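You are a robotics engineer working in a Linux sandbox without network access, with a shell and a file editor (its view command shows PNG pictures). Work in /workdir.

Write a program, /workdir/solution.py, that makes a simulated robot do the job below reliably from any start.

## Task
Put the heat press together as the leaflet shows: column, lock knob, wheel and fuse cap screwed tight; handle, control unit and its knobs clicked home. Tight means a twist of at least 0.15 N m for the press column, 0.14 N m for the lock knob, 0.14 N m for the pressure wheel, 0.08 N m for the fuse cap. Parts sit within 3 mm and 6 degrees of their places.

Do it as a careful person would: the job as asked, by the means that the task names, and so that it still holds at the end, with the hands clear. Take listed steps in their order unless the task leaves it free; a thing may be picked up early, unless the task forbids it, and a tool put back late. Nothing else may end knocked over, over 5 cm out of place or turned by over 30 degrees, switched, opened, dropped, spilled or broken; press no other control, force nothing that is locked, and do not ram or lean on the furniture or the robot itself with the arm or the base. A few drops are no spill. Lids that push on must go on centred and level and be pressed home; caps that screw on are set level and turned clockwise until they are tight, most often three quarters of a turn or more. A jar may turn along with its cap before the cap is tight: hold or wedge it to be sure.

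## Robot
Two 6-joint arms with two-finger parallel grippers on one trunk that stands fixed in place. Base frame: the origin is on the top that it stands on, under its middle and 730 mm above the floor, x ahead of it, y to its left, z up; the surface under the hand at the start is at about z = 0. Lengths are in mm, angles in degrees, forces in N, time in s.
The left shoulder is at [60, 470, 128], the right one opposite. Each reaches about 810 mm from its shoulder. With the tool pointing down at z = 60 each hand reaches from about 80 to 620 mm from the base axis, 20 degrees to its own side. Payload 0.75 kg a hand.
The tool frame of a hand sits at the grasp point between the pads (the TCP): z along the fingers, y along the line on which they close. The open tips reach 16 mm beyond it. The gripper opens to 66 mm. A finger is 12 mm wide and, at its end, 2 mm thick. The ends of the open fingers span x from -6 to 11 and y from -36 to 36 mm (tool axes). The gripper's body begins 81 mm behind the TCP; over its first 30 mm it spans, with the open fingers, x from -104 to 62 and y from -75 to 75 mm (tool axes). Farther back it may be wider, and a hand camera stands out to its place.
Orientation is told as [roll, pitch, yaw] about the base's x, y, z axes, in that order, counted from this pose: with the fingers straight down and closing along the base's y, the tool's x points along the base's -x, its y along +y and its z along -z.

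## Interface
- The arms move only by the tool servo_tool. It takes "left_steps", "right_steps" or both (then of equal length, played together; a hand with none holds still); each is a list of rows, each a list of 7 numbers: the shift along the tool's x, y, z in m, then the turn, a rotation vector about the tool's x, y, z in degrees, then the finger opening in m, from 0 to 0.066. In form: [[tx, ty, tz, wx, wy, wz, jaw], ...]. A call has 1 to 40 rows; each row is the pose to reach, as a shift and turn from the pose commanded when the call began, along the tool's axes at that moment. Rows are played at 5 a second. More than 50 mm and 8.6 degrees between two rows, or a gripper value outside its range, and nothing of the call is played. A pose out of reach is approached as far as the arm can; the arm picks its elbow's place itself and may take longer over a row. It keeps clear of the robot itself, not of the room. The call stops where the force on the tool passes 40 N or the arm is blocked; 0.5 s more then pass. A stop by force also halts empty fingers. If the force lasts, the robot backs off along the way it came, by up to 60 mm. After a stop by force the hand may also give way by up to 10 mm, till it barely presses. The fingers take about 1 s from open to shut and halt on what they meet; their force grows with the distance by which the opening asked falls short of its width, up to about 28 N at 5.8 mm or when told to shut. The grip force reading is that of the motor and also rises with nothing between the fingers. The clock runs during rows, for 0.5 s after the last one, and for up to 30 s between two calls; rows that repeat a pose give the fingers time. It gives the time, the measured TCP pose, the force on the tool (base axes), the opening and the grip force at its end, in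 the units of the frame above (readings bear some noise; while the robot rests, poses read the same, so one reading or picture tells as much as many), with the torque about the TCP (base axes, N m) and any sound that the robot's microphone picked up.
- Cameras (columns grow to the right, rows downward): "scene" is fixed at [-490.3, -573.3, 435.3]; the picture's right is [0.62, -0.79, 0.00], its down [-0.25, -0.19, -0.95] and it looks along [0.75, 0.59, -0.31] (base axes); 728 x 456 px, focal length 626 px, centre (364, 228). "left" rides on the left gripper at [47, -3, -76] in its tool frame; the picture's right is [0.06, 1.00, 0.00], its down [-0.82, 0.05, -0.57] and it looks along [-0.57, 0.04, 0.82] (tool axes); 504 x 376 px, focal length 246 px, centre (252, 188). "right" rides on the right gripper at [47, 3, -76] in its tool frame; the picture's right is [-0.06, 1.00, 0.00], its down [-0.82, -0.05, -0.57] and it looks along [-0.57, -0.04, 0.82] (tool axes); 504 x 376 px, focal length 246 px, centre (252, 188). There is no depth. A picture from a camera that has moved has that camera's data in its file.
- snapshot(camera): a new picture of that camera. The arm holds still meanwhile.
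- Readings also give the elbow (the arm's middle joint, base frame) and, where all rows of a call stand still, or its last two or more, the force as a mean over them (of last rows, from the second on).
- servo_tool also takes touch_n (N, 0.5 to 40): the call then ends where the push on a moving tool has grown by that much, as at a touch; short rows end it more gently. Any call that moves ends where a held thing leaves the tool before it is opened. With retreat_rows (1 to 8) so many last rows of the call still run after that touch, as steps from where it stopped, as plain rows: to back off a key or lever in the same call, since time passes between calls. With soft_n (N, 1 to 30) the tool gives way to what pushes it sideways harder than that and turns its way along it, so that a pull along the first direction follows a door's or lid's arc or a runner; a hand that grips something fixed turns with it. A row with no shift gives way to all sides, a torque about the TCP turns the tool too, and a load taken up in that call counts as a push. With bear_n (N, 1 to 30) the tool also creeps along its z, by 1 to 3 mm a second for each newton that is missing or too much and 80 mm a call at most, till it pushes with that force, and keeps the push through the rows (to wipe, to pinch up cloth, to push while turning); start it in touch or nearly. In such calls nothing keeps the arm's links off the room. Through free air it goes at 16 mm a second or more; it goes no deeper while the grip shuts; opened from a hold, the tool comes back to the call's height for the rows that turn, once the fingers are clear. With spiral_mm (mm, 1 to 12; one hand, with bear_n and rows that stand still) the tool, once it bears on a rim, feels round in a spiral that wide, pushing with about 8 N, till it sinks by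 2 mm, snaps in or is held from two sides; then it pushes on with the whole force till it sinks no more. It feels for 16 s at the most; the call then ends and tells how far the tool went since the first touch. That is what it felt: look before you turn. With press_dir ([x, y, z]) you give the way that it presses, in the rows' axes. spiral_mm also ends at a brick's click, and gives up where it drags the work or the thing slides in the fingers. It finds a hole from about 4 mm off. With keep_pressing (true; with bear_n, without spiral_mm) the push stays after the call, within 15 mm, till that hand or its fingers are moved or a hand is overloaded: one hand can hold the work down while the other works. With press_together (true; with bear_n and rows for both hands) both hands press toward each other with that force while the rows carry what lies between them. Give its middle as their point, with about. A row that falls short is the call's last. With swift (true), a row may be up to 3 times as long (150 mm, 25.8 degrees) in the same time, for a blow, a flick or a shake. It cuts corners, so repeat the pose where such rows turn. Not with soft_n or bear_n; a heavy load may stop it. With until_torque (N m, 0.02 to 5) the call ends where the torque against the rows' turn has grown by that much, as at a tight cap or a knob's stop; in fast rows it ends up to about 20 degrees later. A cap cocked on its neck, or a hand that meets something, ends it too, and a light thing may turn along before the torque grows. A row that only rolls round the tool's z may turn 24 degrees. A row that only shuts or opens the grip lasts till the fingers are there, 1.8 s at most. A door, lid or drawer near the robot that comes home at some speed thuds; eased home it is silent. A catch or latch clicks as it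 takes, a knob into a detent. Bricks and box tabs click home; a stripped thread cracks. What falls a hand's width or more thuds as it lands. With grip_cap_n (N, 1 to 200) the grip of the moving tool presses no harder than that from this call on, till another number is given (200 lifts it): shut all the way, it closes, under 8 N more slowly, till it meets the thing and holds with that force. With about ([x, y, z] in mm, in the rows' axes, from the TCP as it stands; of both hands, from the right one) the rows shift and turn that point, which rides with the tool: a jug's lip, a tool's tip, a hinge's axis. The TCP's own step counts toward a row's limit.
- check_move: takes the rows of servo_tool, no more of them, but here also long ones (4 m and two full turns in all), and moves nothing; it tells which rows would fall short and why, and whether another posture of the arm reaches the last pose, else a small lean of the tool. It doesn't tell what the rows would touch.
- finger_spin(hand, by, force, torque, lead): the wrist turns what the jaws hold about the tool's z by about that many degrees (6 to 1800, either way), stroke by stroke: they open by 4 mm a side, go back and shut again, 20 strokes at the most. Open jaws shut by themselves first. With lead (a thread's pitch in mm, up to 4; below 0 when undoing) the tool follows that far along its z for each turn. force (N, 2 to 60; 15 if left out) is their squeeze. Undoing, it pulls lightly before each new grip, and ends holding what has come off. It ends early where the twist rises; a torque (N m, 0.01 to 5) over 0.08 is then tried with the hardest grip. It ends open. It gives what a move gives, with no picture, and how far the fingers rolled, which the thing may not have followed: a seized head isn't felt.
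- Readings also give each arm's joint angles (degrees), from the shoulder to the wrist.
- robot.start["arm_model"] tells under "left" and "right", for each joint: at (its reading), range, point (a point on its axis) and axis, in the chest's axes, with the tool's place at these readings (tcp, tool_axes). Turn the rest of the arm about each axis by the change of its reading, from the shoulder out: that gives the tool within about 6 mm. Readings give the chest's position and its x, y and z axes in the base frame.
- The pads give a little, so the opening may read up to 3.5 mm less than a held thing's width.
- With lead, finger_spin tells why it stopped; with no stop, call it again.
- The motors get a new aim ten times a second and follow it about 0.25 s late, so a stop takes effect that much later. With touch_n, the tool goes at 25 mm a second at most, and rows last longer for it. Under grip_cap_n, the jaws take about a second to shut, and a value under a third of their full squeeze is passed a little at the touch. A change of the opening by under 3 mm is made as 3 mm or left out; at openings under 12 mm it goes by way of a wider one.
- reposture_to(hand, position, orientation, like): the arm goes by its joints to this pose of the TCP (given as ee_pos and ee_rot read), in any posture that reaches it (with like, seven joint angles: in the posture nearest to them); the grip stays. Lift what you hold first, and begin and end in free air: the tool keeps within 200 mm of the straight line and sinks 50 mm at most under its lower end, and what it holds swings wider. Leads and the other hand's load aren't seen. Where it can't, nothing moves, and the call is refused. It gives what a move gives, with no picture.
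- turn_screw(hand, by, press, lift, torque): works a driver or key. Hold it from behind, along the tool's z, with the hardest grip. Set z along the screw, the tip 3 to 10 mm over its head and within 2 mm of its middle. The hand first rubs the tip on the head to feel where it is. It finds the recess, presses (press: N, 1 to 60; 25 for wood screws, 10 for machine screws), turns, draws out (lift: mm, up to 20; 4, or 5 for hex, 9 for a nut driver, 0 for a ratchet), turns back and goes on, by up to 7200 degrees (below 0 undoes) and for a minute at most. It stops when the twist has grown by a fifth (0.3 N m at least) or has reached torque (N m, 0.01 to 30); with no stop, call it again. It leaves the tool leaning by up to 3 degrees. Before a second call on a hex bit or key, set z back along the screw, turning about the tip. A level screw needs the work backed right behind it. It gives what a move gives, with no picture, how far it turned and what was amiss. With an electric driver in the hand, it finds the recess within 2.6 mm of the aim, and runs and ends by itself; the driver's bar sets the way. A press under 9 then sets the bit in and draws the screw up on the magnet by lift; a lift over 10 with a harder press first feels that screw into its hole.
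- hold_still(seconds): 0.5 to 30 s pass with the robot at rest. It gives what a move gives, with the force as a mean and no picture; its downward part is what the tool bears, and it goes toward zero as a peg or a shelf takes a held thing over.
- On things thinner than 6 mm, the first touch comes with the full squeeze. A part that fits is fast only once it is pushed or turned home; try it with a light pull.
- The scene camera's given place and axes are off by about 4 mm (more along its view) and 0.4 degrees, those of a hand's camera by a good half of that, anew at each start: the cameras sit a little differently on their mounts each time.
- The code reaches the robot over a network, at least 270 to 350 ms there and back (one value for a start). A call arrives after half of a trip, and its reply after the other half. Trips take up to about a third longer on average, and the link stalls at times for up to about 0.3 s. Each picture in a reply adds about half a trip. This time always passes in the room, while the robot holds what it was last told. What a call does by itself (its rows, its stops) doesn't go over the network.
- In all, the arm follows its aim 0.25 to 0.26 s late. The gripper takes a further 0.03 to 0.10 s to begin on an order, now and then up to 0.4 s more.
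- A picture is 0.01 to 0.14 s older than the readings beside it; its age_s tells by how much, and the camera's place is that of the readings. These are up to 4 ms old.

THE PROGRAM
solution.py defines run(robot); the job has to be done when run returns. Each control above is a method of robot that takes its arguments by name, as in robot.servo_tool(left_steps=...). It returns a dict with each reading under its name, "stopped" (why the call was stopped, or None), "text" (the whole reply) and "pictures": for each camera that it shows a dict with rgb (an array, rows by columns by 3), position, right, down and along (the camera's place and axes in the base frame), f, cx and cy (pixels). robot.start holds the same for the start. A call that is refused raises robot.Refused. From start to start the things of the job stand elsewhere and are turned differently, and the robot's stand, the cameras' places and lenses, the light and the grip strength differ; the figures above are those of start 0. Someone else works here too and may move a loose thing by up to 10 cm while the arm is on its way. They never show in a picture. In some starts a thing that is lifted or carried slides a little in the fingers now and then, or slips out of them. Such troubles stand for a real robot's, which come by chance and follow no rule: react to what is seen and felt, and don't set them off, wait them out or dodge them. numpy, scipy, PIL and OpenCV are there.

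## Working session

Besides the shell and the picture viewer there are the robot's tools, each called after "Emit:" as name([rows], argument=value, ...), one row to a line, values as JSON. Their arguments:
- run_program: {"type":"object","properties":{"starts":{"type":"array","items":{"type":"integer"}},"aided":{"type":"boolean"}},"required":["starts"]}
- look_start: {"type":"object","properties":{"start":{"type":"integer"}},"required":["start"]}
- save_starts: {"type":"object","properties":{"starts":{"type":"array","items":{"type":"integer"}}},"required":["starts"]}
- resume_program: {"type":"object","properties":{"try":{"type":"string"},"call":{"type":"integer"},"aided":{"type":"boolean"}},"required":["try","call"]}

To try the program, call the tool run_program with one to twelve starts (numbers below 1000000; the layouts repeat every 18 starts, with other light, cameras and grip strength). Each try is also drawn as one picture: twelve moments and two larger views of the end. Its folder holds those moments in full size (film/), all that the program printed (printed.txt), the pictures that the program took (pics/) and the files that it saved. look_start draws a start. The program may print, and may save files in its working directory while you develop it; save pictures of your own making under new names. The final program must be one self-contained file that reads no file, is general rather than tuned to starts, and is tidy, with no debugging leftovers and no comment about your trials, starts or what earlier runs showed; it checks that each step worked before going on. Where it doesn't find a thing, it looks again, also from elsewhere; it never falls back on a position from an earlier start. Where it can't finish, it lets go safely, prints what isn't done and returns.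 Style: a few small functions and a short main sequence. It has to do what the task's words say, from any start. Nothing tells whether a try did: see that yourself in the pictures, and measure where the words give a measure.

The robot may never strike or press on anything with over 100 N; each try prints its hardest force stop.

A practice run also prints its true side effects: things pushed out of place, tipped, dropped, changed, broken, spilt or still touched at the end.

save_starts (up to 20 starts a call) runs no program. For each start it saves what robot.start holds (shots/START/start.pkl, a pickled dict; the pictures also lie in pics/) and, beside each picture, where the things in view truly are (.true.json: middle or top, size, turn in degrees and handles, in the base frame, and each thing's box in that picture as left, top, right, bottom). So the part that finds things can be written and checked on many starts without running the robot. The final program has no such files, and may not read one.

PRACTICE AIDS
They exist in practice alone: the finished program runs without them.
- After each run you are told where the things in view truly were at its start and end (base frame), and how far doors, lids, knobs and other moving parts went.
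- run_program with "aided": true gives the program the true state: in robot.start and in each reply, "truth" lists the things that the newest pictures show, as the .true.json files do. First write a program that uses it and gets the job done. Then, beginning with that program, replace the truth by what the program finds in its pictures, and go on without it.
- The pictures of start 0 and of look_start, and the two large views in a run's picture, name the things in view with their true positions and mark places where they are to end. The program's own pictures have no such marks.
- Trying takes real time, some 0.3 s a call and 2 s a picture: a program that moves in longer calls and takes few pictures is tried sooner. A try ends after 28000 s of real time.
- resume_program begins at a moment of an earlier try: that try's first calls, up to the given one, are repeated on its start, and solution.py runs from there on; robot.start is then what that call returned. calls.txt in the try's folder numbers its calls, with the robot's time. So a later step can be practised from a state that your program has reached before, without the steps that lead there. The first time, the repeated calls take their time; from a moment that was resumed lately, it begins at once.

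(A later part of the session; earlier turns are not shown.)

```bash
cd /workdir; cat src/i_find.py; cat dev/e12.py dev/hooks.py dev/mk.sh dev/sum.sh dev/ed.py
```

```text
# ---------------------------------------------------------------- finding the parts

CHART_SIZE = (320, 620)
CHART_TO_TABLE = np.array([[2., 0, -40], [0, 2, -620], [0, 0, 1]])
CHART_CELLS = np.dstack([*np.indices(CHART_SIZE[::-1])[::-1], np.ones(CHART_SIZE[::-1])])
TELLING_COLOURS = ["teal", "black", "red", "blue", "orange", "gold", "wood"]
SEARCH_ORDER = [*TRAYS, ARM, PAD, HEAD, WHEEL, COLUMN, ROD, FUSE, TUBE, UNIT, PLATEN, TIME_KNOB, HEAT_KNOB,
                SPRING, GRIP, LOCK, CAP]       # what is found is no longer mistaken for a later one
FLOORS = [part.shape[0] for part in (BASE, *TRAYS)]


def colour_share(tints, colour):
    """From 0 to 1, how much rather each tint is this colour than another."""
    if colour not in TELLING_COLOURS:
        return 0 * tints[..., 0]
    light, red, blue = cv2.split(tints)
    likeness = [np.exp(-30 * np.sqrt((light - a) ** 2 + (red - b) ** 2 + (blue - c) ** 2))
                for a, b, c in tint([COLOURS[name] for name in (*TELLING_COLOURS, "pale")])]
    return likeness[TELLING_COLOURS.index(colour)] / sum(likeness)


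def unexplained(scene, view):
    """The pixels that show neither the fingers nor a thing that is known."""
    covered, to_camera = view.hidden.copy(), inverse(view.camera)
    for shape, frame in scene.placed():
        for solid in shape:
            corners = apply(to_camera @ frame, solid.corners)
            if corners[:, 2].min() > 20 and solid not in FLOORS:
                cv2.fillConvexPoly(covered, cv2.convexHull(view.pixels(corners).round().astype(np.int32)), 1)
    return 1 - covered


def chart(scene, views, height, colour):
    """What the views agree on in the level plane at a height: a colour, and the run of edges."""
    total, weights = 0, .3
    for view in views:
        lens = np.vstack([np.c_[view.focal * np.eye(2), view.centre], UP])
        plane = lens @ (inverse(view.camera) @ shift(z=height))[:3, [0, 1, 3]] @ CHART_TO_TABLE
        image, usable = (cv2.warpPerspective(each, np.linalg.inv(plane), CHART_SIZE)
                         for each in (view.image, unexplained(scene, view)))
        depth, tints = (CHART_CELLS @ plane[2]).astype(np.float32), tint(image)
        weight = cv2.erode(usable, np.ones((3, 3))) * (depth > 0) / (1 + np.square(depth / 450) ** 2)
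        dx, dy = (cv2.Sobel(tints, -1, *order) / 4 for order in ((1, 0), (0, 1)))
        xx, xy, yy = channel_sum(dx * dx), channel_sum(dx * dy), channel_sum(dy * dy)
        runs = [xx - yy, 2 * xy] / (xx + yy + 6e-4)
        total, weights = total + weight * [colour_share(tints, colour), *runs], weights + weight
    return total / weights


def stencils(outline):
    """The patterns that a thing with this outline leaves in the three layers of a chart."""
    half = int(norm(outline, axis=1).max() / 2) + 5
    inside = np.zeros((8 * half + 4,) * 2, np.float32)
    cv2.fillConvexPoly(inside, cv2.convexHull((2 * outline + 4 * half + 1.5).round().astype(np.int32)), 1)
    inside = cv2.resize(inside, None, fx=.25, fy=.25, interpolation=cv2.INTER_AREA)
    around = cv2.dilate(inside, cv2.getStructuringElement(cv2.MORPH_ELLIPSE, (7, 7))) - inside
    dy, dx = np.gradient(cv2.GaussianBlur(inside, (0, 0), .8))
    runs = np.array([dx * dx - dy * dy, 2 * dx * dy]) / (dx * dx + dy * dy).sum()
    return inside / inside.sum() - around / around.sum(), *runs


def likely_places(scene, views, shape, attitude, free):
    """Where and how turned a shape in some attitude matches the chart best, with the scores."""
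    main = max(shape, key=lambda solid: np.ptp(solid.corners, axis=0).prod())
    _, y, z = apply(attitude, main.corners).T
    layers = chart(scene, views, z[y > y.max() - .01].max() + 2, main.colour)
    corners = apply(attitude, np.vstack([solid.corners for solid in shape if solid.colour == main.colour]))
    radius = norm(corners[:, :2], axis=1).max()
    yaws = np.arange(0, 180, np.clip(220 // radius, 2, 15)) if radius > 1.1 * corners[:, 1].max() else [0]
    scores = np.array([sum(cv2.filter2D(layer, -1, stencil) for layer, stencil in
                           zip(layers, stencils(apply(turn(z=yaw), corners)[:, :2]))) for yaw in yaws])
    best = scores.max(0) * free
    peaks = (best == cv2.dilate(best, np.ones((15, 15)))) & (best > max(.25, .6 * best.max()))
    for row, column in sorted(zip(*np.nonzero(peaks)), key=lambda cell: -best[cell])[:4]:
        x, y, _ = CHART_TO_TABLE @ (column, row, 1)
        yield best[row, column], shift(x, y) @ turn(z=yaws[scores[:, row, column].argmax()])


def attitudes(scene, part):
    """The ways in which a part may rest on a level surface."""
    if part in scene.in_stand or part not in LEAFLET_ORDER:
        return [np.eye(4)]
    sides = [turn(y=90)] if part.turns > 4 else [turn(x=90), turn(x=-90)][:3 - part.turns]
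    lying = [side @ pose(-part.top / 2) for side in sides]
    return [np.eye(4)] + [shift(z=-apply(each, part.corners)[:, 2].min()) @ each for each in lying]


def guesses(scene, part, views):
    """Poses at which the views suggest a part, each with its score and its deviations."""
    relief, shape = Relief(scene), part.stand if part in scene.in_stand else part.shape
    free = (relief.under(CHART_CELLS.reshape(-1, 3) @ CHART_TO_TABLE.T) < 26).reshape(CHART_SIZE[::-1])
    for attitude in attitudes(scene, part):
        lying = attitude[2, 2] < .5
        for score, place in likely_places(scene, views, shape, attitude, free):
            under, around = (relief.under(apply(place, k * apply(attitude, part.corners))) for k in (.6, 1.15))
            floor = np.median([*under[under < 15], 5]) * (part in LEAFLET_ORDER)
            askew = part.turns > 4 and part not in scene.in_stand and np.ptp(around) > 3
            sigmas = (3, 3, 3, 7, 7, 4) if askew else (3, 3, .4, .2, .2, 4)
            ends = part.turns == 1 or (lying and not part.reversible)
            for yaw in range(0, 360, 90 if part is BASE else 180 if ends else 360):
                yield score * (.7 if lying else 1), shift(z=floor) @ place @ turn(z=yaw) @ attitude, sigmas


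def best_views(views, part, frame):
    """The views that show some of a part, the most telling first."""
    def worth(view):
        corners = apply(inverse(view.camera) @ frame, part.corners)
        return view.shows(view.pixels(corners)).mean() ** 2 / corners[:, 2].mean()

    return [view for view in sorted(views, key=worth, reverse=True) if worth(view) > 2e-4]


def locate(scene, part, views):
    """Finds a part in the views, wherever and however it rests. Tells whether it is there."""
    def merit(score, frame, sigmas):
        scene.put(part, frame, sigmas)
        fits = [scene.sight(view, part, learn=False) for view in best_views(views, part, frame)[:3]]
        quality = sum(each.quality * each.count for each in fits) / (sum(each.count for each in fits) + 20)
        judged(part, score, frame, quality)  #D
        return quality * score * (quality > .45)

    scene.poses.pop(part, None)
    options = [(merit(*guess), guess) for guess in list(guesses(scene, part, views))]
    scene.poses.pop(part, None)
    best, guess = max(options, key=lambda option: option[0], default=(0, None))
    judged(part)  #D
    if best:
        scene.put(part, *guess[1:])
        for view in best_views(views, part, guess[1])[:3]:
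            scene.sight(view, part)
    return best > 0


def look_from(scene, hand, tool):
    hand.jaw = 66
    travel(scene, hand, tool)
    return hand.look()


def survey(scene, swivel=0):
    """Views of the whole work area from high above."""
    postures = [np.array([waist, shoulder, elbow, 0, wrist, swivel]) for waist in (15, 45, 75)
                for shoulder, elbow, wrist in ((-11, 95, 116), (22, 62, 112))]
    return [look_from(scene, hand, hand.frames(q)[-1]) for hand in scene.hands for q in postures]


def close_views(scene, part):
    """Views of a part from nearby, each taken when it is asked for."""
    for hand, tool in viewpoints(scene, apply(scene.poses[part], part.top / 2), 125 + .6 * norm(part.size)):
        yield look_from(scene, hand, tool)


def inspect(scene, part, *others):
    """Sights a part from two sides, and the others along with it. Tells whether it is there."""
    sightings = 0
    for view in islice(close_views(scene, part), 4):
        for other in others[::-1]:
            scene.sight(view, other)
        sightings += scene.sight(view, part).good
        if sightings == 2:
            break
    return sightings > 0


def calibration_views(scene, hand, target):
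    """Views of a target with the wrist in very different postures."""
    views = []
    for lean, roll, spin in ((15, 0, 0), (10, 15, -70), (15, -10, -140), (30, -20, 0), (5, -15, 70), (15, 15, 140)):
        for more in range(0, 50, 5):
            tool = facing(hand, target, 270, lean + more, spin, roll)
            if comfortable(hand.posture(tool)) and tool[2, 3] > 160 and tool[0, 3] < 410:
                views.append(look_from(scene, hand, tool))
                break
    return views


def calibrate(scene, views):
    """Learns the arms' errors and the base's pose from views of it, in two passes."""
    prior = scene.covariance.copy()
    for view in views[::4]:
        scene.sight_fingers(view)
    if not locate(scene, BASE, views):
        return False
    for share in (.3, 1):
        scene.covariance = prior * share
        scene.put(BASE, scene.poses[BASE], (3, 3, .3, .1, .1, 1))
        for view in views[::4]:
            scene.sight_fingers(view)
        found = [view.hand for view in best_views(views, BASE, scene.poses[BASE]) if scene.sight(view, BASE).good]
    return all(found.count(hand) > 2 for hand in scene.hands)


def find_all(scene):
    """Surveys the table, tunes the arms on the base and finds the trays and the loose parts."""
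    for swivel in (0, 60, -60):
        views = survey(scene, swivel)
        scene.poses.pop(BASE, None)
        for _, frame, _ in islice(guesses(scene, BASE, views), 1):
            views += [view for hand in scene.hands[::-1] for view in calibration_views(scene, hand, frame[:3, 3])]
        if calibrate(scene, views):
            break
    else:
        raise Trouble("the base is not to be seen")
    scene.fixtures.append((LEAFLET, shift(y=scene.poses[BASE][1, 3])))
    surveyed(views)  #D
    for part in SEARCH_ORDER:
        locate(scene, part, views[:12])


def find(scene, part):
    """Makes sure from nearby where a part is; if it has gone, surveys the table for it."""
    for swivel in (0, 70, -70, 140, None):
        if part in scene.poses and locate(scene, part, list(islice(close_views(scene, part), 2))):
            return
        if swivel is not None:
            locate(scene, part, survey(scene, swivel))
    raise Trouble(f"the {part.name} is not to be seen")


RESUME=None
def guarded(f,*a):
    try: f(*a); return True
    except Exception:
        import traceback; P(traceback.format_exc()[-900:])
def run(robot):
    robot,scene=begin(robot,RESUME); t0=_time.time()
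    if not RESUME:
        if not guarded(find_all,scene): return
        for h in scene.hands: P(h.errors)
        checkpoint(scene,'found')
    for part in LEAFLET_ORDER:
        if part in scene.fitted: continue
        if not guarded(persist,scene,install,part): break
        checkpoint(scene,part.name+' real %d cpu %d'%(_time.time()-t0,_time.process_time()))
    else: P('ALL DONE')
    guarded(back_off,scene)
# ======== dev hooks (not part of the final program)
import pickle as _pk, time as _time, os as _os
np.set_printoptions(suppress=True,linewidth=220,precision=2)
_out=None
def P(*a):
    global _out
    if _out is None: _out=open('out.txt','w')
    print(*a,file=_out,flush=True)
class Rec:
    def __init__(s,r): s._r=r; s.start=r.start; s.Refused=r.Refused; s.n=0; s.log=[('start',{},r.start)]; s.truth={t['name']:t for t in r.start.get('truth') or []}
    def __getattr__(s,k):
        f=getattr(s._r,k)
        def g(**kw):
            s.n+=1
            try: d=f(**kw)
            except s.Refused as e: P('   REFUSED',s.n,k,str(e)[:300]); raise
            s.truth.update({t['name']:t for t in d.get('truth') or []})
            x=[l for l in d['text'].split('\n') if not l.startswith(('right_','left_','chest','left joints','right joints','truth','time_s','taken','stops so far'))]
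            if x: P('   [%d %s t=%s]'%(s.n,k,d.get('time_s')),' / '.join(x)[:400])
            return d
        return g
    def __reduce__(s): return (dict,())
    def dump(s): _pk.dump(s.log,open('rec.pkl','wb'))
def tpose(robot,name):
    t=robot.truth[name]; return shift(t['centre'][0],t['centre'][1],t['foot_top_z'][0])@turn(z=t['yaw'])
def tstr(robot,name):
    t=robot.truth.get(name); return t and '%s %s yaw %s tilt %s z %s'%(name,t['centre'],t['yaw'],t['tilt'],t['foot_top_z'])
def overlay(view,items,s=2,crop=(0,0,504,260),others=(),text=''):
    im=view.image*(1-.5*(cv2.morphologyEx(view.hidden,cv2.MORPH_GRADIENT,np.ones((2,2)))[...,None]*np.array([-4,1,1])))
    im=cv2.resize(np.clip(im,0,255).astype(np.uint8),None,fx=s,fy=s,interpolation=cv2.INTER_CUBIC); C=inverse(view.camera)
    for i,(shape,T) in enumerate(items):
        o=visible_outline(view,shape,C@T,[(a,C@b) for a,b in list(others)+items[:i]+items[i+1:]])
        if len(o.points)<2: continue
        g,sc=nearest_edges(view,o,1.5)
        for uv,a,b in zip(o.pixels,g,sc): cv2.circle(im,tuple(np.round(((uv+.5)*s-.5)*8).astype(int).tolist()),6,(0,255,0) if b>.25 and abs(a)<1 else (255,0,255),-1,cv2.LINE_AA,3)
    im=im[int(crop[1]*s):int(crop[3]*s),int(crop[0]*s):int(crop[2]*s)].copy()
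    if text: cv2.rectangle(im,(0,0),(7*len(text),13),(0,0,0),-1); cv2.putText(im,text,(1,10),0,.38,(255,255,0))
    return im
def sheet(ims,cols=2,out='view/m.png'):
    ims=list(ims)
    while len(ims)%cols: ims.append(ims[0]*0)
    cv2.imwrite(out,np.vstack([np.hstack(ims[i:i+cols]) for i in range(0,len(ims),cols)])[...,::-1])
def _vget(s): d=dict(s.__dict__); d['image']=np.clip(d['image']*.85+.5,0,255).astype(np.uint8); return d
def _vset(s,d): s.__dict__.update(d); s.image=d['image'].astype(np.float32)/np.float32(.85)
View.__getstate__=_vget; View.__setstate__=_vset
class _Pk(_pk.Pickler):
    def persistent_id(s,o): return o.__name__ if isinstance(o,type) and globals().get(o.__name__) is o and o.__module__==View.__module__ else None
class _Un(_pk.Unpickler):
    def persistent_load(s,n): return globals()[n]
def save(o,f): _Pk(open(f,'wb')).dump(o)
def load(f): return _Un(open(f,'rb')).load()

_T={'base':'heat press base'}; _shots=[]; _robot=[None]
def truepose(part):
    t=_robot[0].truth.get(_T.get(part.name,part.name))
    if t is None: return None
    if t['tilt']>60: return pose(t['centre'])@turn(y=90)@pose(-part.top/2)
    return shift(t['centre'][0],t['centre'][1],sum(t['foot_top_z'])/2-t['size'][2]/2)@turn(z=t['yaw']+(90 if part in(ARM,UNIT) else 0))
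def pstr(T): return '(%.1f %.1f %.1f) yaw %.1f tilt %.1f'%(*T[:3,3],heading(T[:3,0]),angle_between(T[:3,2],UP))
def seen(scene,view,part,guess,result,what='see'):
    r=_robot[0]; t=r.truth.get(_T.get(part.name,part.name)); T=scene.poses.get(part,result.pose)
    tr=' err %s tilt %s/%.1f'%(np.round(apply(T,(0,0,t['size'][2]/2))-t['centre'],1),t['tilt'],angle_between(T[:3,2],UP)) if t else ''
    P(' %d %s %s q%.2f n%d d%s%s'%(r.n,what,part.name,result.quality,result.count,np.round(to_twist(inverse(guess)@result.pose),1),tr))
    _os.makedirs('o',exist_ok=True)
    cv2.imwrite('o/%04d_%s_%s.jpg'%(r.n,what,part.name.split()[-1]),overlay(view,[(scene.shape(part),result.pose)],1.5,(0,0,504,300),text='%d %s %s %.2f'%(r.n,what,part.name,result.quality))[...,::-1])
def _pid(s,o):
    if isinstance(o,Part): return 'part:'+o.name
    return o.__name__ if isinstance(o,type) and globals().get(o.__name__) is o and o.__module__==View.__module__ else None
_Pk.persistent_id=_pid
_Un.persistent_load=lambda s,n: next(p for p in PARTS if p.name==n[5:]) if n.startswith('part:') else globals()[n]
def checkpoint(scene,tag):
    r=_robot[0]; P('== CHECKPOINT',tag,'call',r.n); _os.makedirs('ck',exist_ok=True); save((scene,r.truth,r.n),'ck/%d.pkl'%r.n)
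def begin(robot,resume=None):
    robot=_robot[0]=Rec(robot)
    if not resume: return robot,Scene(robot)
    scene,robot.truth,robot.n=load('/workdir/runs/%s/ck/%d.pkl'%resume)
    for h in scene.hands: h.robot=robot; h.__dict__.setdefault('trim',np.zeros(6))
    return robot,scene

def played(h,rows):
    with open('plays.txt','a') as f: print(_robot[0].n,SIGN[h.side],PARTS.index(h.load) if h.load else 0,*np.round(np.r_[rows[max(len(rows)-5,0)],rows[-1],h.q,h.force,h.torque],3),file=f)
_ms=[]
def settling(miss,k,tol):
    if k==0: _ms.clear()
    _ms.append('%.1f'%norm(miss))
    if norm(miss)<tol and k>0 or k==7: P('   settle',*_ms)
_tw=[]
def twisting(h,end):
    _tw.append('%.2f/%.1f'%(-h.torque@h.tool[:3,2],abs(h.command[5]-h.q[5])))
    if end: P('   %d twist'%_robot[0].n,*_tw,'w',h.width); _tw.clear()
def tmiss(part):
    a,b=truepose(part),truepose(part.carrier)
    return '' if a is None or b is None else 'TRUE miss %s'%(a-b@part.seat)[:3,3].round(1)
_jd=[]
def judged(part,score=None,frame=None,quality=None):
    if score is not None: return _jd.append((quality*score,score,quality,frame))
    P(' %d locate %s:'%(_robot[0].n,part.name),' | '.join('%.2f s%.2f q%.2f (%.0f %.0f) %s%.0f'%(m,s,q,*apply(T,part.top/2)[:2],'U' if T[2,2]>.5 else 'L',heading(T[:3,0] if T[2,2]>.5 else T[:3,2])) for m,s,q,T in sorted(_jd,key=lambda j:-j[0])[:3])); _jd.clear()
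def surveyed(views): save((views[:12],views[12:],_robot[0].truth),'survey.pkl')
#!/bin/bash
# usage: dev/mk.sh [dev files...]  -> solution.py = src/* + hooks + files ; always refreshes dev/lib.py (src + hooks)
cd /workdir; cat src/*.py dev/hooks.py > dev/lib.py; cat dev/lib.py "$@" > solution.py; python3 -m py_compile solution.py
#!/bin/bash
cd /workdir; date
for d in runs/$1*; do echo "--- $d: $(grep -c CHECKPOINT $d/out.txt) ck, $(grep CHECKPOINT $d/out.txt | tail -1 | cut -c15-)"; grep -E "^(!!|ALL|[A-Za-z<].*(Error|Trouble))|stopped|REFUSED|travel risk|heard: [^s]" $d/out.txt | sed 's/(the readings are.*//; s/the force on the tool passed its limit/force/' | cut -c1-130 | head -${2:-8}; done
import re
def sub(f,*pairs):
    p='/workdir/'+(f if '/' in f else __import__('glob').glob('src/'+f+'_*.py',root_dir='/workdir')[0]); s=open(p).read()
    for a,b in zip(pairs[::2],pairs[1::2]):
        assert a in s,(f,a); s=s.replace(a,b)
    open(p,'w').write(s)
def fn(f,new):
    """replace a def (top level or method) by name"""
    p='/workdir/'+(f if '/' in f else __import__('glob').glob('src/'+f+'_*.py',root_dir='/workdir')[0]); s=open(p).read()
    new=new.strip('\n'); ind,name=re.match(r'( *)def (\w+)',new).groups()
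    m=re.search(r'^%sdef %s\(.*?\n(?=\n*^ {0,%d}\S|\n*\Z)'%(ind,name,len(ind)),s,re.S|re.M); assert m,name
    open(p,'w').write(s[:m.start()]+new+'\n'+s[m.end():])
```

```bash
cd /workdir; dev/sum.sh 031 14; grep -n "CHECKPOINT" runs/031_start1/out.txt
```

```text
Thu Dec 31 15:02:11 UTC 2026
--- runs/031_start1: 11 ck, handle rod real 1950 cpu 114 call 845
   [848 servo_tool t=1963.4] the right upper arm leant on something, up to 48 N / hardest press of base, trunk or arm so far: 48 N
!!!!! TROUBLE 849 the right hand was stopped on its way
   [858 servo_tool t=1994.1] the right upper arm leant on something, up to 45 N / hardest press of base, trunk or arm so far: 48 N
!!!!! TROUBLE 859 the right hand was stopped on its way
   [869 servo_tool t=2026.4] the right upper arm leant on something, up to 47 N / hardest press of base, trunk or arm so far: 48 N
!!!!! TROUBLE 870 the right hand was stopped on its way
   [879 servo_tool t=2056.9] the right upper arm leant on something, up to 46 N / hardest press of base, trunk or arm so far: 48 N
!!!!! TROUBLE 880 the right hand was stopped on its way
    raise Trouble(f"the {hand.side} hand was stopped on its way")
<run_path>.Trouble: the right hand was stopped on its way
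--- runs/031_start14: 12 ck, handle grip real 1785 cpu 131 call 869
!!!!! TROUBLE 276 the silicone pad is not where it was
   [331 servo_tool t=769.0] stopped in row 6 (left hand): the held thing left the tool; the commanded pose is now the measured one
!!!!! TROUBLE 332 the left hand was stopped on its way
   [886 servo_tool t=2031.3] stopped in row 22 (right hand): force at 40 N 
!!!!! TROUBLE 887 the right hand was stopped on its way
   [920 servo_tool t=2108.6] stopped in row 22 (right hand): the arm was blocked; the commanded pose is now the measured one
!!!!! TROUBLE 921 the right hand was stopped on its way
   [953 servo_tool t=2184.5] stopped in row 21 (right hand): force at 40 N 
!!!!! TROUBLE 954 the right hand was stopped on its way
   [987 servo_tool t=2261.1] stopped in row 22 (right hand): force at 40 N 
!!!!! TROUBLE 988 the right hand was stopped on its way
    raise Trouble(f"the {hand.side} hand was stopped on its way")
<run_path>.Trouble: the right hand was stopped on its way
--- runs/031_start17: 13 ck, control unit real 3229 cpu 165 call 1502
!!!!! TROUBLE 560 the coil spring does not go into its place
!!!!! TROUBLE 1065 the lock knob is not where it was
!!!!! TROUBLE 1429 the control unit is not where it was
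   travel risk (np.float64(11271.34625), (4, 38))
!!!!! TROUBLE 1535 the fuse is not where it was
   [1644 servo_tool t=3553.6] stopped in row 4 (left hand): force at 40 N 
!!!!! TROUBLE 1655 the fuse does not sit in its place
!!!!! TROUBLE 1768 the fuse is not to be seen
!!!!! TROUBLE 1854 neither hand can take the fuse to its place
<run_path>.Trouble: neither hand can take the fuse to its place
--- runs/031_start2: 7 ck, coil spring real 1073 cpu 92 call 559
!!!!! TROUBLE 845 the press arm does not go into its place
   travel risk (np.float64(356.96999999999997), (9, 4))
!!!!! TROUBLE 1156 the press arm does not go into its place
!!!!! TROUBLE 1444 the press arm does not go into its place
!!!!! TROUBLE 1776 the press arm does not go into its place
   travel risk (np.float64(2053.02), (9, 4))
<run_path>.Trouble: the press arm does not go into its place
106:== CHECKPOINT found call 47
139:== CHECKPOINT press column real 358 cpu 66 call 155
164:== CHECKPOINT spacer tube real 421 cpu 69 call 201
185:== CHECKPOINT lower platen real 460 cpu 74 call 231
209:== CHECKPOINT silicone pad real 499 cpu 80 call 260
229:== CHECKPOINT heater head real 536 cpu 86 call 287
253:== CHECKPOINT coil spring real 596 cpu 88 call 328
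322:== CHECKPOINT press arm real 971 cpu 99 call 456
365:== CHECKPOINT pressure wheel real 1271 cpu 103 call 570
450:== CHECKPOINT lock knob real 1806 cpu 110 call 757
494:== CHECKPOINT handle rod real 1950 cpu 114 call 845
```

```bash
cd /workdir; awk '/CHECKPOINT handle rod/,0' runs/031_start1/out.txt | cut -c1-330 | head -40
```

```text
== CHECKPOINT handle rod real 1950 cpu 114 call 845
   [848 servo_tool t=1963.4] the right upper arm leant on something, up to 48 N / hardest press of base, trunk or arm so far: 48 N / stopped in row 32 (right hand): the arm was blocked (upper arm on something outside); the commanded pose is now the measured one
   [849 reposture_to t=1964.5] the right upper arm leant on something, up to 22 N / hardest press of base, trunk or arm so far: 48 N
!!!!! TROUBLE 849 the right hand was stopped on its way
   [850 reposture_to t=1965.6] hardest press of base, trunk or arm so far: 48 N
   [851 servo_tool t=1967.4] hardest press of base, trunk or arm so far: 48 N
   [852 servo_tool t=1970.1] hardest press of base, trunk or arm so far: 48 N
   [853 servo_tool t=1972.0] hardest press of base, trunk or arm so far: 48 N
   [854 servo_tool t=1974.8] the right upper arm leant on something, up to 21 N / hardest press of base, trunk or arm so far: 48 N
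   [855 servo_tool t=1981.1] the right upper arm leant on something, up to 31 N / hardest press of base, trunk or arm so far: 48 N
   [856 servo_tool t=1985.9] hardest press of base, trunk or arm so far: 48 N
   [858 servo_tool t=1994.1] the right upper arm leant on something, up to 45 N / hardest press of base, trunk or arm so far: 48 N / stopped in row 30 (right hand): the arm was blocked (upper arm on something outside); the commanded pose is now the measured one
   [859 reposture_to t=1995.2] hardest press of base, trunk or arm so far: 48 N
!!!!! TROUBLE 859 the right hand was stopped on its way
   [860 reposture_to t=1996.2] hardest press of base, trunk or arm so far: 48 N
   [861 servo_tool t=1998.1] hardest press of base, trunk or arm so far: 48 N
   [862 servo_tool t=2000.6] hardest press of base, trunk or arm so far: 48 N
   [863 servo_tool t=2002.9] hardest press of base, trunk or arm so far: 48 N
   [864 servo_tool t=2004.8] hardest press of base, trunk or arm so far: 48 N
   [865 servo_tool t=2007.4] the right upper arm leant on something, up to 25 N / hardest press of base, trunk or arm so far: 48 N
   [866 servo_tool t=2013.2] the right upper arm leant on something, up to 32 N / hardest press of base, trunk or arm so far: 48 N
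   [867 servo_tool t=2018.0] hardest press of base, trunk or arm so far: 48 N
   [869 servo_tool t=2026.4] the right upper arm leant on something, up to 47 N / hardest press of base, trunk or arm so far: 48 N / stopped in row 32 (right hand): the arm was blocked (upper arm on something outside); the commanded pose is now the measured one
   [870 reposture_to t=2027.5] hardest press of base, trunk or arm so far: 48 N
!!!!! TROUBLE 870 the right hand was stopped on its way
   [871 reposture_to t=2028.5] hardest press of base, trunk or arm so far: 48 N
   [872 servo_tool t=2030.4] hardest press of base, trunk or arm so far: 48 N
   [873 servo_tool t=2033.1] hardest press of base, trunk or arm so far: 48 N
   [874 servo_tool t=2035.0] hardest press of base, trunk or arm so far: 48 N
   [875 servo_tool t=2037.7] the right upper arm leant on something, up to 24 N / hardest press of base, trunk or arm so far: 48 N
   [876 servo_tool t=2043.8] the right upper arm leant on something, up to 31 N / hardest press of base, trunk or arm so far: 48 N
   [877 servo_tool t=2048.6] hardest press of base, trunk or arm so far: 48 N
   [879 servo_tool t=2056.9] the right upper arm leant on something, up to 46 N / hardest press of base, trunk or arm so far: 48 N / stopped in row 31 (right hand): the arm was blocked (upper arm on something outside); the commanded pose is now the measured one
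   [880 reposture_to t=2058.0] hardest press of base, trunk or arm so far: 48 N
!!!!! TROUBLE 880 the right hand was stopped on its way
   [881 reposture_to t=2059.1] hardest press of base, trunk or arm so far: 48 N
   [882 servo_tool t=2061.0] hardest press of base, trunk or arm so far: 48 N
   [883 servo_tool t=2063.6] hardest press of base, trunk or arm so far: 48 N
   [884 servo_tool t=2065.7] hardest press of base, trunk or arm so far: 48 N
   [885 servo_tool t=2067.6] hardest press of base, trunk or arm so far: 48 N
```

```bash
cd /workdir; ls runs/031_start1 runs/031_start1/film; sed -n 845,858p runs/031_start1/calls.txt | cut -c1-260; awk '$1>=845 && $1<=858' runs/031_start1/plays.txt | cut -c1-220; cat dev/mont.py dev/plays.py
```

```text
runs/031_start1:
calls.txt
ck
film
film.png
o
out.txt
pics
plays.txt
printed.txt
solution.py
survey.pkl

runs/031_start1/film:
00_0s.png
01_55s.png
02_138s.png
03_223s.png
04_333s.png
05_515s.png
06_717s.png
07_1037s.png
08_1215s.png
09_1503s.png
10_1756s.png
11_2085s.png
845 1948.9 s snapshot
846 1954.9 s servo_tool
847 1955.2 s snapshot
848 1963.4 s servo_tool
849 1964.5 s reposture_to
850 1965.6 s reposture_to
851 1967.4 s servo_tool
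852 1970.1 s servo_tool
853 1972.0 s servo_tool
854 1974.8 s servo_tool
855 1981.1 s servo_tool
856 1985.9 s servo_tool
857 1986.3 s snapshot
858 1994.1 s servo_tool
846 1 0 87.892 -6.298 121.112 0.675 37.606 123.653 87.892 -1.001 121.13 0.675 37.606 123.653 87.438 -1.049 121.286 1.248 37.713 122.942 0.1 -1.8 4.0 -0.33 0.06 0.01
851 -1 0 -0.248 -22.171 105.296 -0.194 97.312 0.327 -0.248 -22.171 105.296 -0.194 97.312 0.327 -0.408 -22.078 105.981 -0.092 97.398 0.38 -3.8 -0.1 -3.5 0.02 0.18 0.03
852 -1 0 -0.396 -20.912 98.152 -0.094 103.721 0.381 -0.393 -20.568 96.3 -0.094 105.232 0.381 -0.3 -20.571 96.969 -0.195 104.904 0.45 -6.5 -0.9 -7.2 -0.1 -0.27 -0.02
853 1 0 87.953 -23.126 120.074 0.634 39.322 -68.726 87.953 -23.126 120.074 0.634 39.322 -68.726 87.842 -22.736 120.453 0.636 39.451 -69.012 1.0 -2.4 -1.8 0.25 0.04 0.01
854 1 0 87.657 -24.287 113.901 0.852 45.994 -69.316 87.648 -24.311 112.391 0.86 47.527 -69.328 87.706 -22.692 113.081 1.106 47.466 -69.588 -1.5 2.9 -5.9 0.32 -0.01 0.01
855 1 0 3.168 -24.043 106.078 0.327 92.801 -0.567 -0.668 -24.057 105.798 0.3 94.848 2.559 -0.759 -23.031 106.806 0.344 94.612 2.068 3.3 0.1 -5.9 -0.08 -0.32 0.02
856 1 0 82.132 -2.461 120.528 0.833 41.106 115.797 88.042 -1.001 121.511 0.855 37.306 123.903 87.752 -0.548 120.796 1.005 38.213 123.734 1.1 -0.5 4.2 -0.31 0.04 -0.02
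import sys,glob,numpy as np
from PIL import Image,ImageDraw
def mont(files,out,cols=3,rot=False,scale=1,crop=None):
    ims=[]
    for f in files:
        im=Image.open(f).convert('RGB')
        if crop: im=im.crop(crop)
        if rot: im=im.rotate(180)
        if scale!=1: im=im.resize((int(im.width*scale),int(im.height*scale)),Image.LANCZOS)
        d=ImageDraw.Draw(im); lab='/'.join([f.split('/')[1][-12:],f.split('/')[-1][:-4]]) if f.count('/')>1 else f
        d.rectangle((0,0,6*len(lab)+4,12),fill=(0,0,0)); d.text((2,0),lab,fill=(255,255,0)); ims.append(im)
    w=max(i.width for i in ims);h=max(i.height for i in ims)
    M=Image.new('RGB',(w*min(cols,len(ims)),h*((len(ims)+cols-1)//cols)))
    for k,i in enumerate(ims): M.paste(i,(w*(k%cols),h*(k//cols)))
    M.save(out)
if __name__=='__main__':
    import argparse
    a=argparse.ArgumentParser();a.add_argument('files',nargs='+');a.add_argument('-o',default='view/m.png');a.add_argument('-c',type=int,default=3);a.add_argument('-r',action='store_true');a.add_argument('-s',type=float,default=1);a.add_argument('--crop',default=None)
    a=a.parse_args(); mont(a.files,a.o,a.c,a.r,a.s,tuple(map(int,a.crop.split(','))) if a.crop else None)
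import sys; sys.path.insert(0,'/workdir/dev')
from lib import *
import glob
A=np.loadtxt(sorted(glob.glob('/workdir/runs/%s*/plays.txt'%sys.argv[1]))[0],ndmin=2)
for a,b in zip(A,A[1:]):
    if int(sys.argv[2])<=b[0]<=int(sys.argv[3]):
        s='right' if b[1]>0 else 'left'; p=lambda q:joint_frames(s,q)[-1][:3,3]
        print(int(b[0]),'dq',(b[15:21]-a[15:21])[:5],'c-q',(b[9:15]-b[15:21])[:5],'dp',(p(b[15:21])-p(a[15:21])).round(1),'F',b[21:24],'q3 %.0f'%b[17])
```

```bash
cd /workdir; grep -n "CHECKPOINT" runs/031_start14/out.txt; awk '/CHECKPOINT pressure wheel/,0' runs/031_start14/out.txt | grep -v "twist\|settle" | cut -c1-200 | head -110
```

```text
112:== CHECKPOINT found call 49
148:== CHECKPOINT press column real 359 cpu 66 call 158
188:== CHECKPOINT spacer tube real 466 cpu 71 call 232
209:== CHECKPOINT lower platen real 515 cpu 76 call 269
240:== CHECKPOINT silicone pad real 580 cpu 87 call 315
277:== CHECKPOINT heater head real 690 cpu 102 call 399
301:== CHECKPOINT coil spring real 773 cpu 105 call 439
323:== CHECKPOINT press arm real 851 cpu 113 call 482
365:== CHECKPOINT pressure wheel real 1139 cpu 117 call 601
435:== CHECKPOINT lock knob real 1638 cpu 124 call 780
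461:== CHECKPOINT handle rod real 1690 cpu 127 call 815
505:== CHECKPOINT handle grip real 1785 cpu 131 call 869
== CHECKPOINT pressure wheel real 1139 cpu 117 call 601
 607 locate lock knob: 0.54 s0.84 q0.64 (158 -130) U0 | 0.17 s0.59 q0.29 (154 -132) L0 | 0.13 s0.59 q0.21 (154 -132) L180
 607 see lock knob q0.83 n59 d[-0.3 -1.3 -0.9 -0.   0.  -0.5] err [-6.4  1.3 -0.5] tilt 0/0.0
 607 see lock knob q0.64 n60 d[ 0.2  0.2 -0.2 -0.  -0.  -0.1] err [-6.3  1.4 -0.5] tilt 0/0.0
##### lock knob left cost 38 lean 10 True
 609 see lock knob q0.81 n71 d[ 0.5 -0.4 -0.3  0.   0.   0.3] err [-6.2  1.2 -0.6] tilt 0/0.0
 620 see lock knob q0.62 n90 d[ 0.1 -0.2 -0.2  0.   0.   0. ] err [-6.2  1.2 -0.6] tilt 0/0.0
   at grasp [-0.25 -1.23  0.49 -0.07  0.2  -0.25]
   width 30.4
 622 load lock knob q0.70 n62 d[ 0.4  0.2  0.1 -0.  -0.3  0. ] err [-5.3  0.7 -0.4] tilt 0/0.2
 624 load lock knob q0.71 n64 d[ 0.2  0.1 -0.   0.  -0.5  0. ] err [-5.3  1.1 -0. ] tilt 0/0.9
 626 load lock knob q0.92 n58 d[-0.2  0.1  0.   0.1  0.6  0. ] err [-7.3  2.3 -0.1] tilt 1/0.7
 626 see base q0.97 n225 d[-0.3 -0.   0.9 -0.  -0.  -0. ] err [-5.8  1.9 -0.3] tilt 0/0.0
 626 see press arm q0.88 n47 d[ 0.4 -0.   0.2 -0.   0.   0. ] err [-6.7  1.4  1.6] tilt 0/0.1
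   peck 0 stuck at -1.8 [-0.12 -0.91  5.68] [ 10.1 -15.8   6.9]
 641 see base q0.95 n274 d[-0.3  0.2  0.4 -0.  -0.  -0. ] err [-6.   1.9 -0.3] tilt 0/0.0
 641 see press arm q0.84 n76 d[ 0.3 -0.1 -0.  -0.   0.  -0. ] err [-6.9  1.7  1.5] tilt 0/0.1
 641 see lock knob q0.92 n62 d[-1.   0.4  0.3  0.  -0.1 -0. ] err [-7.   1.5 -1. ] tilt 0/0.9
 643 see base q0.95 n217 d[ 0.  -0.4  0.1  0.1  0.1 -0. ] err [-6.   1.7 -0.3] tilt 0/0.0
 643 see press arm q0.88 n59 d[-0.3  0.1 -0.1 -0.  -0.  -0. ] err [-6.9  1.4  1.5] tilt 0/0.1
 643 see lock knob q0.89 n63 d[ 0.3 -0.3  0.7  0.1  0.2 -0. ] err [-6.9  1.3 -1.3] tilt 0/0.8
   seated? True [-0.17  0.18  5.18 -0.27  0.72 -0.  ] lock knob [284.0, 85.0, 170.0] yaw -9.0 tilt 0 z [158.0, 181.0] TRUE miss [-0.2  0.1  7. ]
   strokes left 0.0 322
 755 see base q0.98 n57 d[-0.5  0.2  0.1 -0.  -0.   0. ] err [-6.4  1.9 -0.3] tilt 0/0.0
 755 see press arm q0.85 n54 d[-0.1 -1.1 -0.1  0.   0.   0.2] err [-6.4  1.6  1.5] tilt 0/0.1
 755 see lock knob q0.84 n61 d[-0.1  0.4 -1.9 -0.   0.  -0. ] err [-6.6  1.5  0.6] tilt 0/0.0
 757 see base q0.96 n282 d[-0.   0.   0.4  0.   0.   0. ] err [-6.3  1.7 -0.3] tilt 0/0.0
 757 see press arm q0.80 n79 d[ 0.3  0.  -0.2  0.   0.  -0.1] err [-6.6  1.6  1.4] tilt 0/0.1
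 757 see lock knob q0.95 n59 d[-0.4 -0.  -0.8  0.  -0.   0. ] err [-6.6  1.5 -0.1] tilt 0/0.0
   seated? True [ 0.26  0.13 -1.48 -0.01  0.    0.  ] lock knob [284.0, 85.0, 162.0] yaw -12.0 tilt 0 z [151.0, 174.0] TRUE miss [-0.2  0.1  0. ]
 759 see base q0.94 n194 d[-0.1  0.2  0.2 -0.   0.   0.1] err [-6.2  1.6 -0.3] tilt 0/0.0
 759 see pressure wheel q0.96 n66 d[-0.5  0.5  0.3 -0.   0.  -0.1] err [-6.6  1.8 -0. ] tilt 0/0.0
 759 see press arm q0.93 n87 d[ 0.4  0.4 -0.1 -0.  -0.  -0.1] err [-6.6  1.5  1.4] tilt 0/0.1
 759 see heater head q0.76 n106 d[-0.3 -1.   0.3 -0.1 -0.  -5. ] err [-6.8  1.2  0.7] tilt 0/0.6
 762 see base q0.87 n217 d[-0.   0.9 -0.2 -0.1 -0.1  0.1] err [-6.1  2.  -0.3] tilt 0/0.0
 762 see pressure wheel q0.99 n66 d[-1.1 -0.3  0.4  0.  -0.  -0. ] err [-6.8  1.9 -0.1] tilt 0/0.0
 762 see press arm q0.81 n102 d[-0.9  0.3  0.1  0.  -0.1 -0. ] err [-6.8  1.7  1.3] tilt 0/0.1
 762 see heater head q0.55 n140 d[-0.1  0.5  0.3  0.  -0.   0.2] err [-6.8  1.2  0.6] tilt 0/0.5
   head miss [ 1.21 -0.51  0.86  0.03  0.55 -3.29]
 764 see pressure wheel q0.89 n97 d[-0.8 -0.5 -0.1  0.   0.  -0. ] err [-6.9  1.7 -0. ] tilt 0/0.0
 770 see pressure wheel q0.90 n124 d[-0.2 -0.1 -0.1 -0.   0.  -0. ] err [-6.9  1.6 -0.1] tilt 0/0.0
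   at grasp [-1.04  0.14  3.34  0.33  0.93  0.06]
   width 44.0
 778 see base q0.98 n286 d[ 0.4  0.2  0.1  0.  -0.   0.1] err [-5.8  2.1 -0.3] tilt 0/0.0
 778 see pressure wheel q0.96 n76 d[-1.2  1.1  0.8  0.   0.  -0.8] err [-6.   1.8 -0. ] tilt 0/0.0
 778 see press arm q0.70 n100 d[ 0.  -0.2 -0.4 -0.   0.  -0. ] err [-7.1  1.8  1.3] tilt 0/0.1
 778 see heater head q0.85 n134 d[-0.2 -0.4  0.2  0.  -0.   3.7] err [-5.8  1.7  0.7] tilt 0/0.6
 780 see base q0.86 n227 d[ 0.   0.2 -0.2 -0.1 -0.1  0. ] err [-5.8  2.2 -0.3] tilt 0/0.0
 780 see pressure wheel q0.97 n65 d[-0.6 -0.1  0.6  0.  -0.   0. ] err [-5.9  1.8 -0. ] tilt 0/0.0
 780 see press arm q0.83 n102 d[-0.7  0.1  0.1  0.  -0.1  0. ] err [-7.1  1.8  1.2] tilt 0/0.1
 780 see heater head q0.53 n139 d[-0.1  0.1  0.   0.  -0.   0. ] err [-5.8  1.7  0.7] tilt 0/0.6
   head miss [-0.09 -0.31  0.91  0.01  0.55 -0.44]
== CHECKPOINT lock knob real 1638 cpu 124 call 780
 784 locate handle rod: 0.88 s1.17 q0.75 (456 -332) U0
 784 see handle rod q0.78 n67 d[-0.  -0.6 -1.3  0.  -0.1  0.5] err [-4.3  2.4  0.6] tilt 0/0.0
 784 see handle rod q0.90 n87 d[-0.   0.3 -0.4  0.  -0.1 -0.2] err [-4.3  2.5  0.5] tilt 0/0.1
##### handle rod right cost 38 lean 20 True
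 786 see handle rod q0.79 n84 d[ 0.2  0.1 -1.  -0.1 -0.1  0. ] err [-4.4  2.5  0.5] tilt 0/0.1
 791 see handle rod q0.83 n144 d[ 0.2 -0.1 -0.3 -0.2 -0.  -0.1] err [-4.4  2.5  0.5] tilt 0/0.1
   at grasp [-0.18 -0.79  0.43 -0.14  0.03  0.34]
   width 8.7
 793 load handle rod q0.63 n40 d[ 0.  -0.8 -0.  -0.5 -0.  -0.1] err [-3.5  2.6  1. ] tilt 1/0.6
 795 load handle rod q0.76 n67 d[-0.7 -0.1 -0.   0.1  0.6  0. ] err [-4.4  2.1  1.1] tilt 0/0.9
 797 load handle rod q0.68 n67 d[-0.3 -0.2 -0.  -0.1  0.2 -0. ] err [-6.5  2.2  0.8] tilt 1/0.5
 797 see base q0.97 n195 d[ 0.4  0.1 -0.2 -0.   0.   0. ] err [-5.8  2.3 -0.2] tilt 0/0.0
 797 see press arm q0.80 n64 d[-0.3  0.2 -0.2 -0.  -0.  -0. ] err [-7.1  1.8  1.2] tilt 0/0.1
   peck 0 stuck at -0.3 [-0.16 -0.11  0.71] [ 6.  13.6  6.6]
   [807 servo_tool t=1853.1] heard: snap
   push 4 [0.3 2.1 5.9] [-1.49 -0.69 -1.1 ] [ 0.24 -0.02  0.16 -0.36  0.23 -0.16] [ 0.    0.47  0.37 -0.02  0.44 -0.01]
 812 see base q0.90 n209 d[ 0.   0.2 -0.   0.   0.   0. ] err [-5.8  2.4 -0.2] tilt 0/0.0
 812 see press arm q0.76 n53 d[-0.1  0.4 -0.2  0.   0.  -0.4] err [-6.5  1.8  1.2] tilt 0/0.1
 812 see handle rod q0.77 n46 d[ 0.1 -1.   0.4  0.4  0.1  0. ] err [-7.2  1.3  0.6] tilt 0/0.1
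 815 see base q0.96 n231 d[-0.2 -1.1  0.1  0.   0.  -0.1] err [-6.1  1.9 -0.2] tilt 0/0.0
 815 see press arm q0.81 n57 d[ 0.1 -0.1  0.1  0.   0.   0.2] err [-6.7  1.4  1.2] tilt 0/0.1
 815 see handle rod q0.88 n47 d[ 1.5  0.1 -0.5 -0.2 -0.  -0. ] err [-6.8  1.8 -0.4] tilt 0/0.1
   seated? True [-0.45 -0.04 -1.12 -0.04  0.07  0.  ] handle rod [287.0, 29.0, 175.0] yaw -42.0 tilt 0 z [132.0, 217.0] TRUE miss [ 0.  -1.  -0.5]
== CHECKPOINT handle rod real 1690 cpu 127 call 815
 820 locate handle grip: 0.47 s0.75 q0.63 (42 -214) L168 | 0.43 s0.75 q0.58 (42 -214) L-12 | 0.19 s0.61 q0.31 (36 -216) U0
 820 see handle grip q0.64 n74 d[-0.1 -0.4  0.7  1.1 -0.   0. ] err [-5.6  0.9  0.4] tilt 88/90.0
 820 see handle grip q0.78 n73 d[ 1.6 -0.4 -0.1  0.   0.  -0. ] err [-5.8  1.1  0.2] tilt 88/90.0
##### handle grip right cost 84 lean 50 True
 822 see handle grip q0.91 n85 d[ 0.1 -0.2  0.6 -0.3 -0.  -0. ] err [-5.9  1.   0.2] tilt 88/90.0
 826 see handle grip q0.78 n118 d[-0.3 -0.3  0.6  0.  -0.1 -0.1] err [-6.   0.9  0.3] tilt 88/89.9
   at grasp [-0.51 -0.19 -0.15 -0.39  0.14  0.08]
   width 23.2
 828 load handle grip q0.78 n64 d[-0.5  0.5  0.4  0.2  1.6  0.1] err [-6.   0.9 -0.1] tilt 88/91.5
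 830 load handle grip q0.81 n66 d[-0.1  0.   0.1 -0.1  0.2 -0. ] err [-6.5  0.5 -0.8] tilt 87/91.5
 832 load handle grip q0.78 n66 d[-0.1  0.   0.1 -0.1  0.1 -0. ] err [-7.   1.9  1.1] tilt 4/0.5
 832 see base q0.00 n0 d[0. 0. 0. 0. 0. 0.] err [-6.3  1.7 -0.2] tilt 0/0.0
 832 see handle rod q0.91 n32 d[-0.9 -0.3  0.9  0.  -0.  -0. ] err [-6.7  1.7 -0.4] tilt 0/0.0
   peck 0 stuck at 18.4 [ 0.77  0.17 19.43] [ -5.9 -10.9   5.7]
 839 load handle grip q0.76 n65 d[-0.2  0.   0.1  0.   0.4  0. ] err [-7.1  1.8  1.2] tilt 4/0.1
 839 see base q0.00 n0 d[0. 0. 0. 0. 0. 0.] err [-6.3  1.8 -0.2] tilt 0/0.0
 839 see handle rod q0.97 n39 d[-0.9  0.2  1.3  0.   0.   0. ] err [-6.8  0.7 -0.4] tilt 0/0.0
   peck 1 stuck at 0.5 [0.62 0.13 1.55] [ 1.   1.2 11.1]
   push 4 [1.2 3.3 9.8] [-0.88 -1.01 -0.31] [-0.02 -0.13  0.04  0.51  0.42 -0.28] [ 0.    0.48  0.46  0.15  1.02 -0.  ]
   [854 servo_tool t=1957.4] heard: snap
   push 8 [ 1.9  7.1 10.9] [-1.77 -1.71 -1.21] [ 0.01 -0.23  0.25  0.71  0.48 -0.72] [ 0.01  0.95  0.92  0.31  2.03 -0.01]
 860 see base q0.93 n196 d[-0.1  0.3 -0.3  0.   0.  -0. ] err [-6.5  2.  -0.2] tilt 0/0.0
 860 see handle rod q0.42 n11 d[ 0.2 -0.5 -0.3  0.   0.   0.5] err [-7.9  1.  -0.4] tilt 0/0.0
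 860 see handle grip q0.94 n76 d[3.8 0.7 3.7 0.  0.2 1.8] err [-7.6  1.8  0.8] tilt 0/0.1
 863 see base q0.77 n46 d[ 0.4  0.  -0.  -0.  -0.  -0. ] err [-6.3  1.8 -0.2] tilt 0/0.0
 863 see handle rod q0.65 n25 d[-3.6  1.   4.3 -0.  -0.  -0.7] err [-6.9  1.5 -0.5] tilt 0/0.0
 863 see handle grip q0.90 n67 d[-1.1 -0.5  0.9  0.2 -0.1 -0. ] err [-7.5  1.8  1. ] tilt 0/0.2
   seated? True [-0.8   0.22  0.93  0.17 -0.08  0.  ] handle grip [288.0, 29.0, 220.0] yaw -117.0 tilt 0 z [197.0, 244.0] TRUE miss [ 0.  -1.   0.5]
 865 see base q0.87 n225 d[-0.1  0.1  0.  -0.1 -0.1  0.1] err [-6.5  1.8 -0.2] tilt 0/0.0
 865 see pressure wheel q0.95 n65 d[-1.8  0.6  0.8  0.  -0.  -0.6] err [-7.2  1.3  0.1] tilt 0/0.0
 865 see press arm q0.76 n88 d[-0.8  0.3  0.3  0.  -0.1  0. ] err [-6.6  1.1  1.2] tilt 0/0.1
 865 see heater head q0.49 n140 d[ 0.2  0.9  0.4  0.  -0.  -0.6] err [-7.1  1.   0.7] tilt 0/0.6
 867 see base q0.96 n286 d[ 0.1 -0.1  0.4  0.  -0.   0. ] err [-6.5  1.6 -0.2] tilt 0/0.0
```

```bash
cd /workdir; awk '/CHECKPOINT handle grip/,0' runs/031_start14/out.txt | grep -v "twist\|settle" | cut -c1-200 | head -24; awk '$1>=880 && $1<=890' runs/031_start14/plays.txt | cut -d' ' -f1-3,16-24
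```

```text
== CHECKPOINT handle grip real 1785 cpu 131 call 869
 873 locate control unit: 0.47 s0.52 q0.90 (418 -172) U0 | 0.29 s0.52 q0.54 (418 -172) U180 | 0.15 s0.27 q0.58 (420 -184) L90
 873 see control unit q0.98 n345 d[ 1.3 -1.4 -0.2  0.  -0.1  0.3] err [-5.9  1.7  0.7] tilt 0/0.1
 873 see control unit q0.88 n287 d[ 0.1  0.3 -0.9  0.1 -0.2 -0. ] err [-5.9  1.7  0.6] tilt 0/0.1
##### control unit right cost 111 lean 0 [145.  60.   0.]
 875 see control unit q0.96 n388 d[-0.3  0.1 -0.3 -0.  -0.1 -0. ] err [-6.   1.8  0.5] tilt 0/0.2
 881 see control unit q0.92 n562 d[-0.2 -0.  -0.1 -0.  -0.1 -0. ] err [-6.   1.8  0.5] tilt 0/0.2
   at grasp [-0.12  0.58 -0.55 -0.42 -0.17 -0.09]
   width 55.5
 883 load control unit q0.93 n543 d[ 0.   0.5 -0.1 -0.1 -0.2  0.2] err [-6.   1.5  0.7] tilt 0/0.4
 885 load control unit q0.93 n524 d[ 0.  0. -0.  0. -0.  0.] err [-6.1  1.1  0.5] tilt 0/0.3
   [886 servo_tool t=2031.3] stopped in row 22 (right hand): the force on the tool passed its limit at 40 N (the readings are from after the stop); the commanded pose is now the measured one
!!!!! TROUBLE 887 the right hand was stopped on its way
   SLID 0.07092198581560284 0.3493282149712092
 893 load control unit q0.35 n520 d[  1.2  -0.3   0.9   0.5 -12.3  -1.9] err [-13.5   1.3  -2.7] tilt 44/13.3
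 908 locate control unit: 0.43 s0.51 q0.85 (426 -172) U0 | 0.24 s0.51 q0.47 (426 -172) U180 | 0.14 s0.27 q0.51 (426 -184) L90
 908 see control unit q0.93 n315 d[-0.6 -1.  -0.4  0.1 -0.1  0.5] err [-5.6  2.1  0.7] tilt 0/0.0
 908 see control unit q0.83 n286 d[ 0.3  0.3 -0.5  0.  -0.2 -0. ] err [-5.6  2.1  0.7] tilt 0/0.1
##### control unit right cost 111 lean 0 [145.  60.   0.]
 910 see control unit q0.96 n410 d[-0.   0.1 -0.2 -0.  -0.1 -0.1] err [-5.6  2.1  0.6] tilt 0/0.2
 915 see control unit q0.94 n569 d[-0.  -0.  -0.   0.  -0.2 -0. ] err [-5.6  2.1  0.6] tilt 0/0.2
   at grasp [-0.4  -0.47  1.74  0.42  0.36  0.03]
   width 55.5
 917 load control unit q0.93 n558 d[-0.3 -0.1 -0.  -0.  -0.1  0.1] err [-5.4  2.   0.7] tilt 0/0.4
880 1 0 38.168 28.276 84.638 0.968 67.015 30.893 -4.0 -2.9 1.4
882 1 0 38.194 28.294 84.627 0.819 66.975 30.876 -3.2 -2.4 -0.2
884 1 12 38.151 26.313 82.113 0.85 71.556 30.885 1.6 0.4 -8.4
889 -1 0 -0.284 -21.114 104.826 0.298 95.312 -5.555 -7.3 1.7 -5.6
890 -1 0 -0.308 -19.969 96.108 0.304 102.885 -5.539 -7.2 -0.3 -8.1
```

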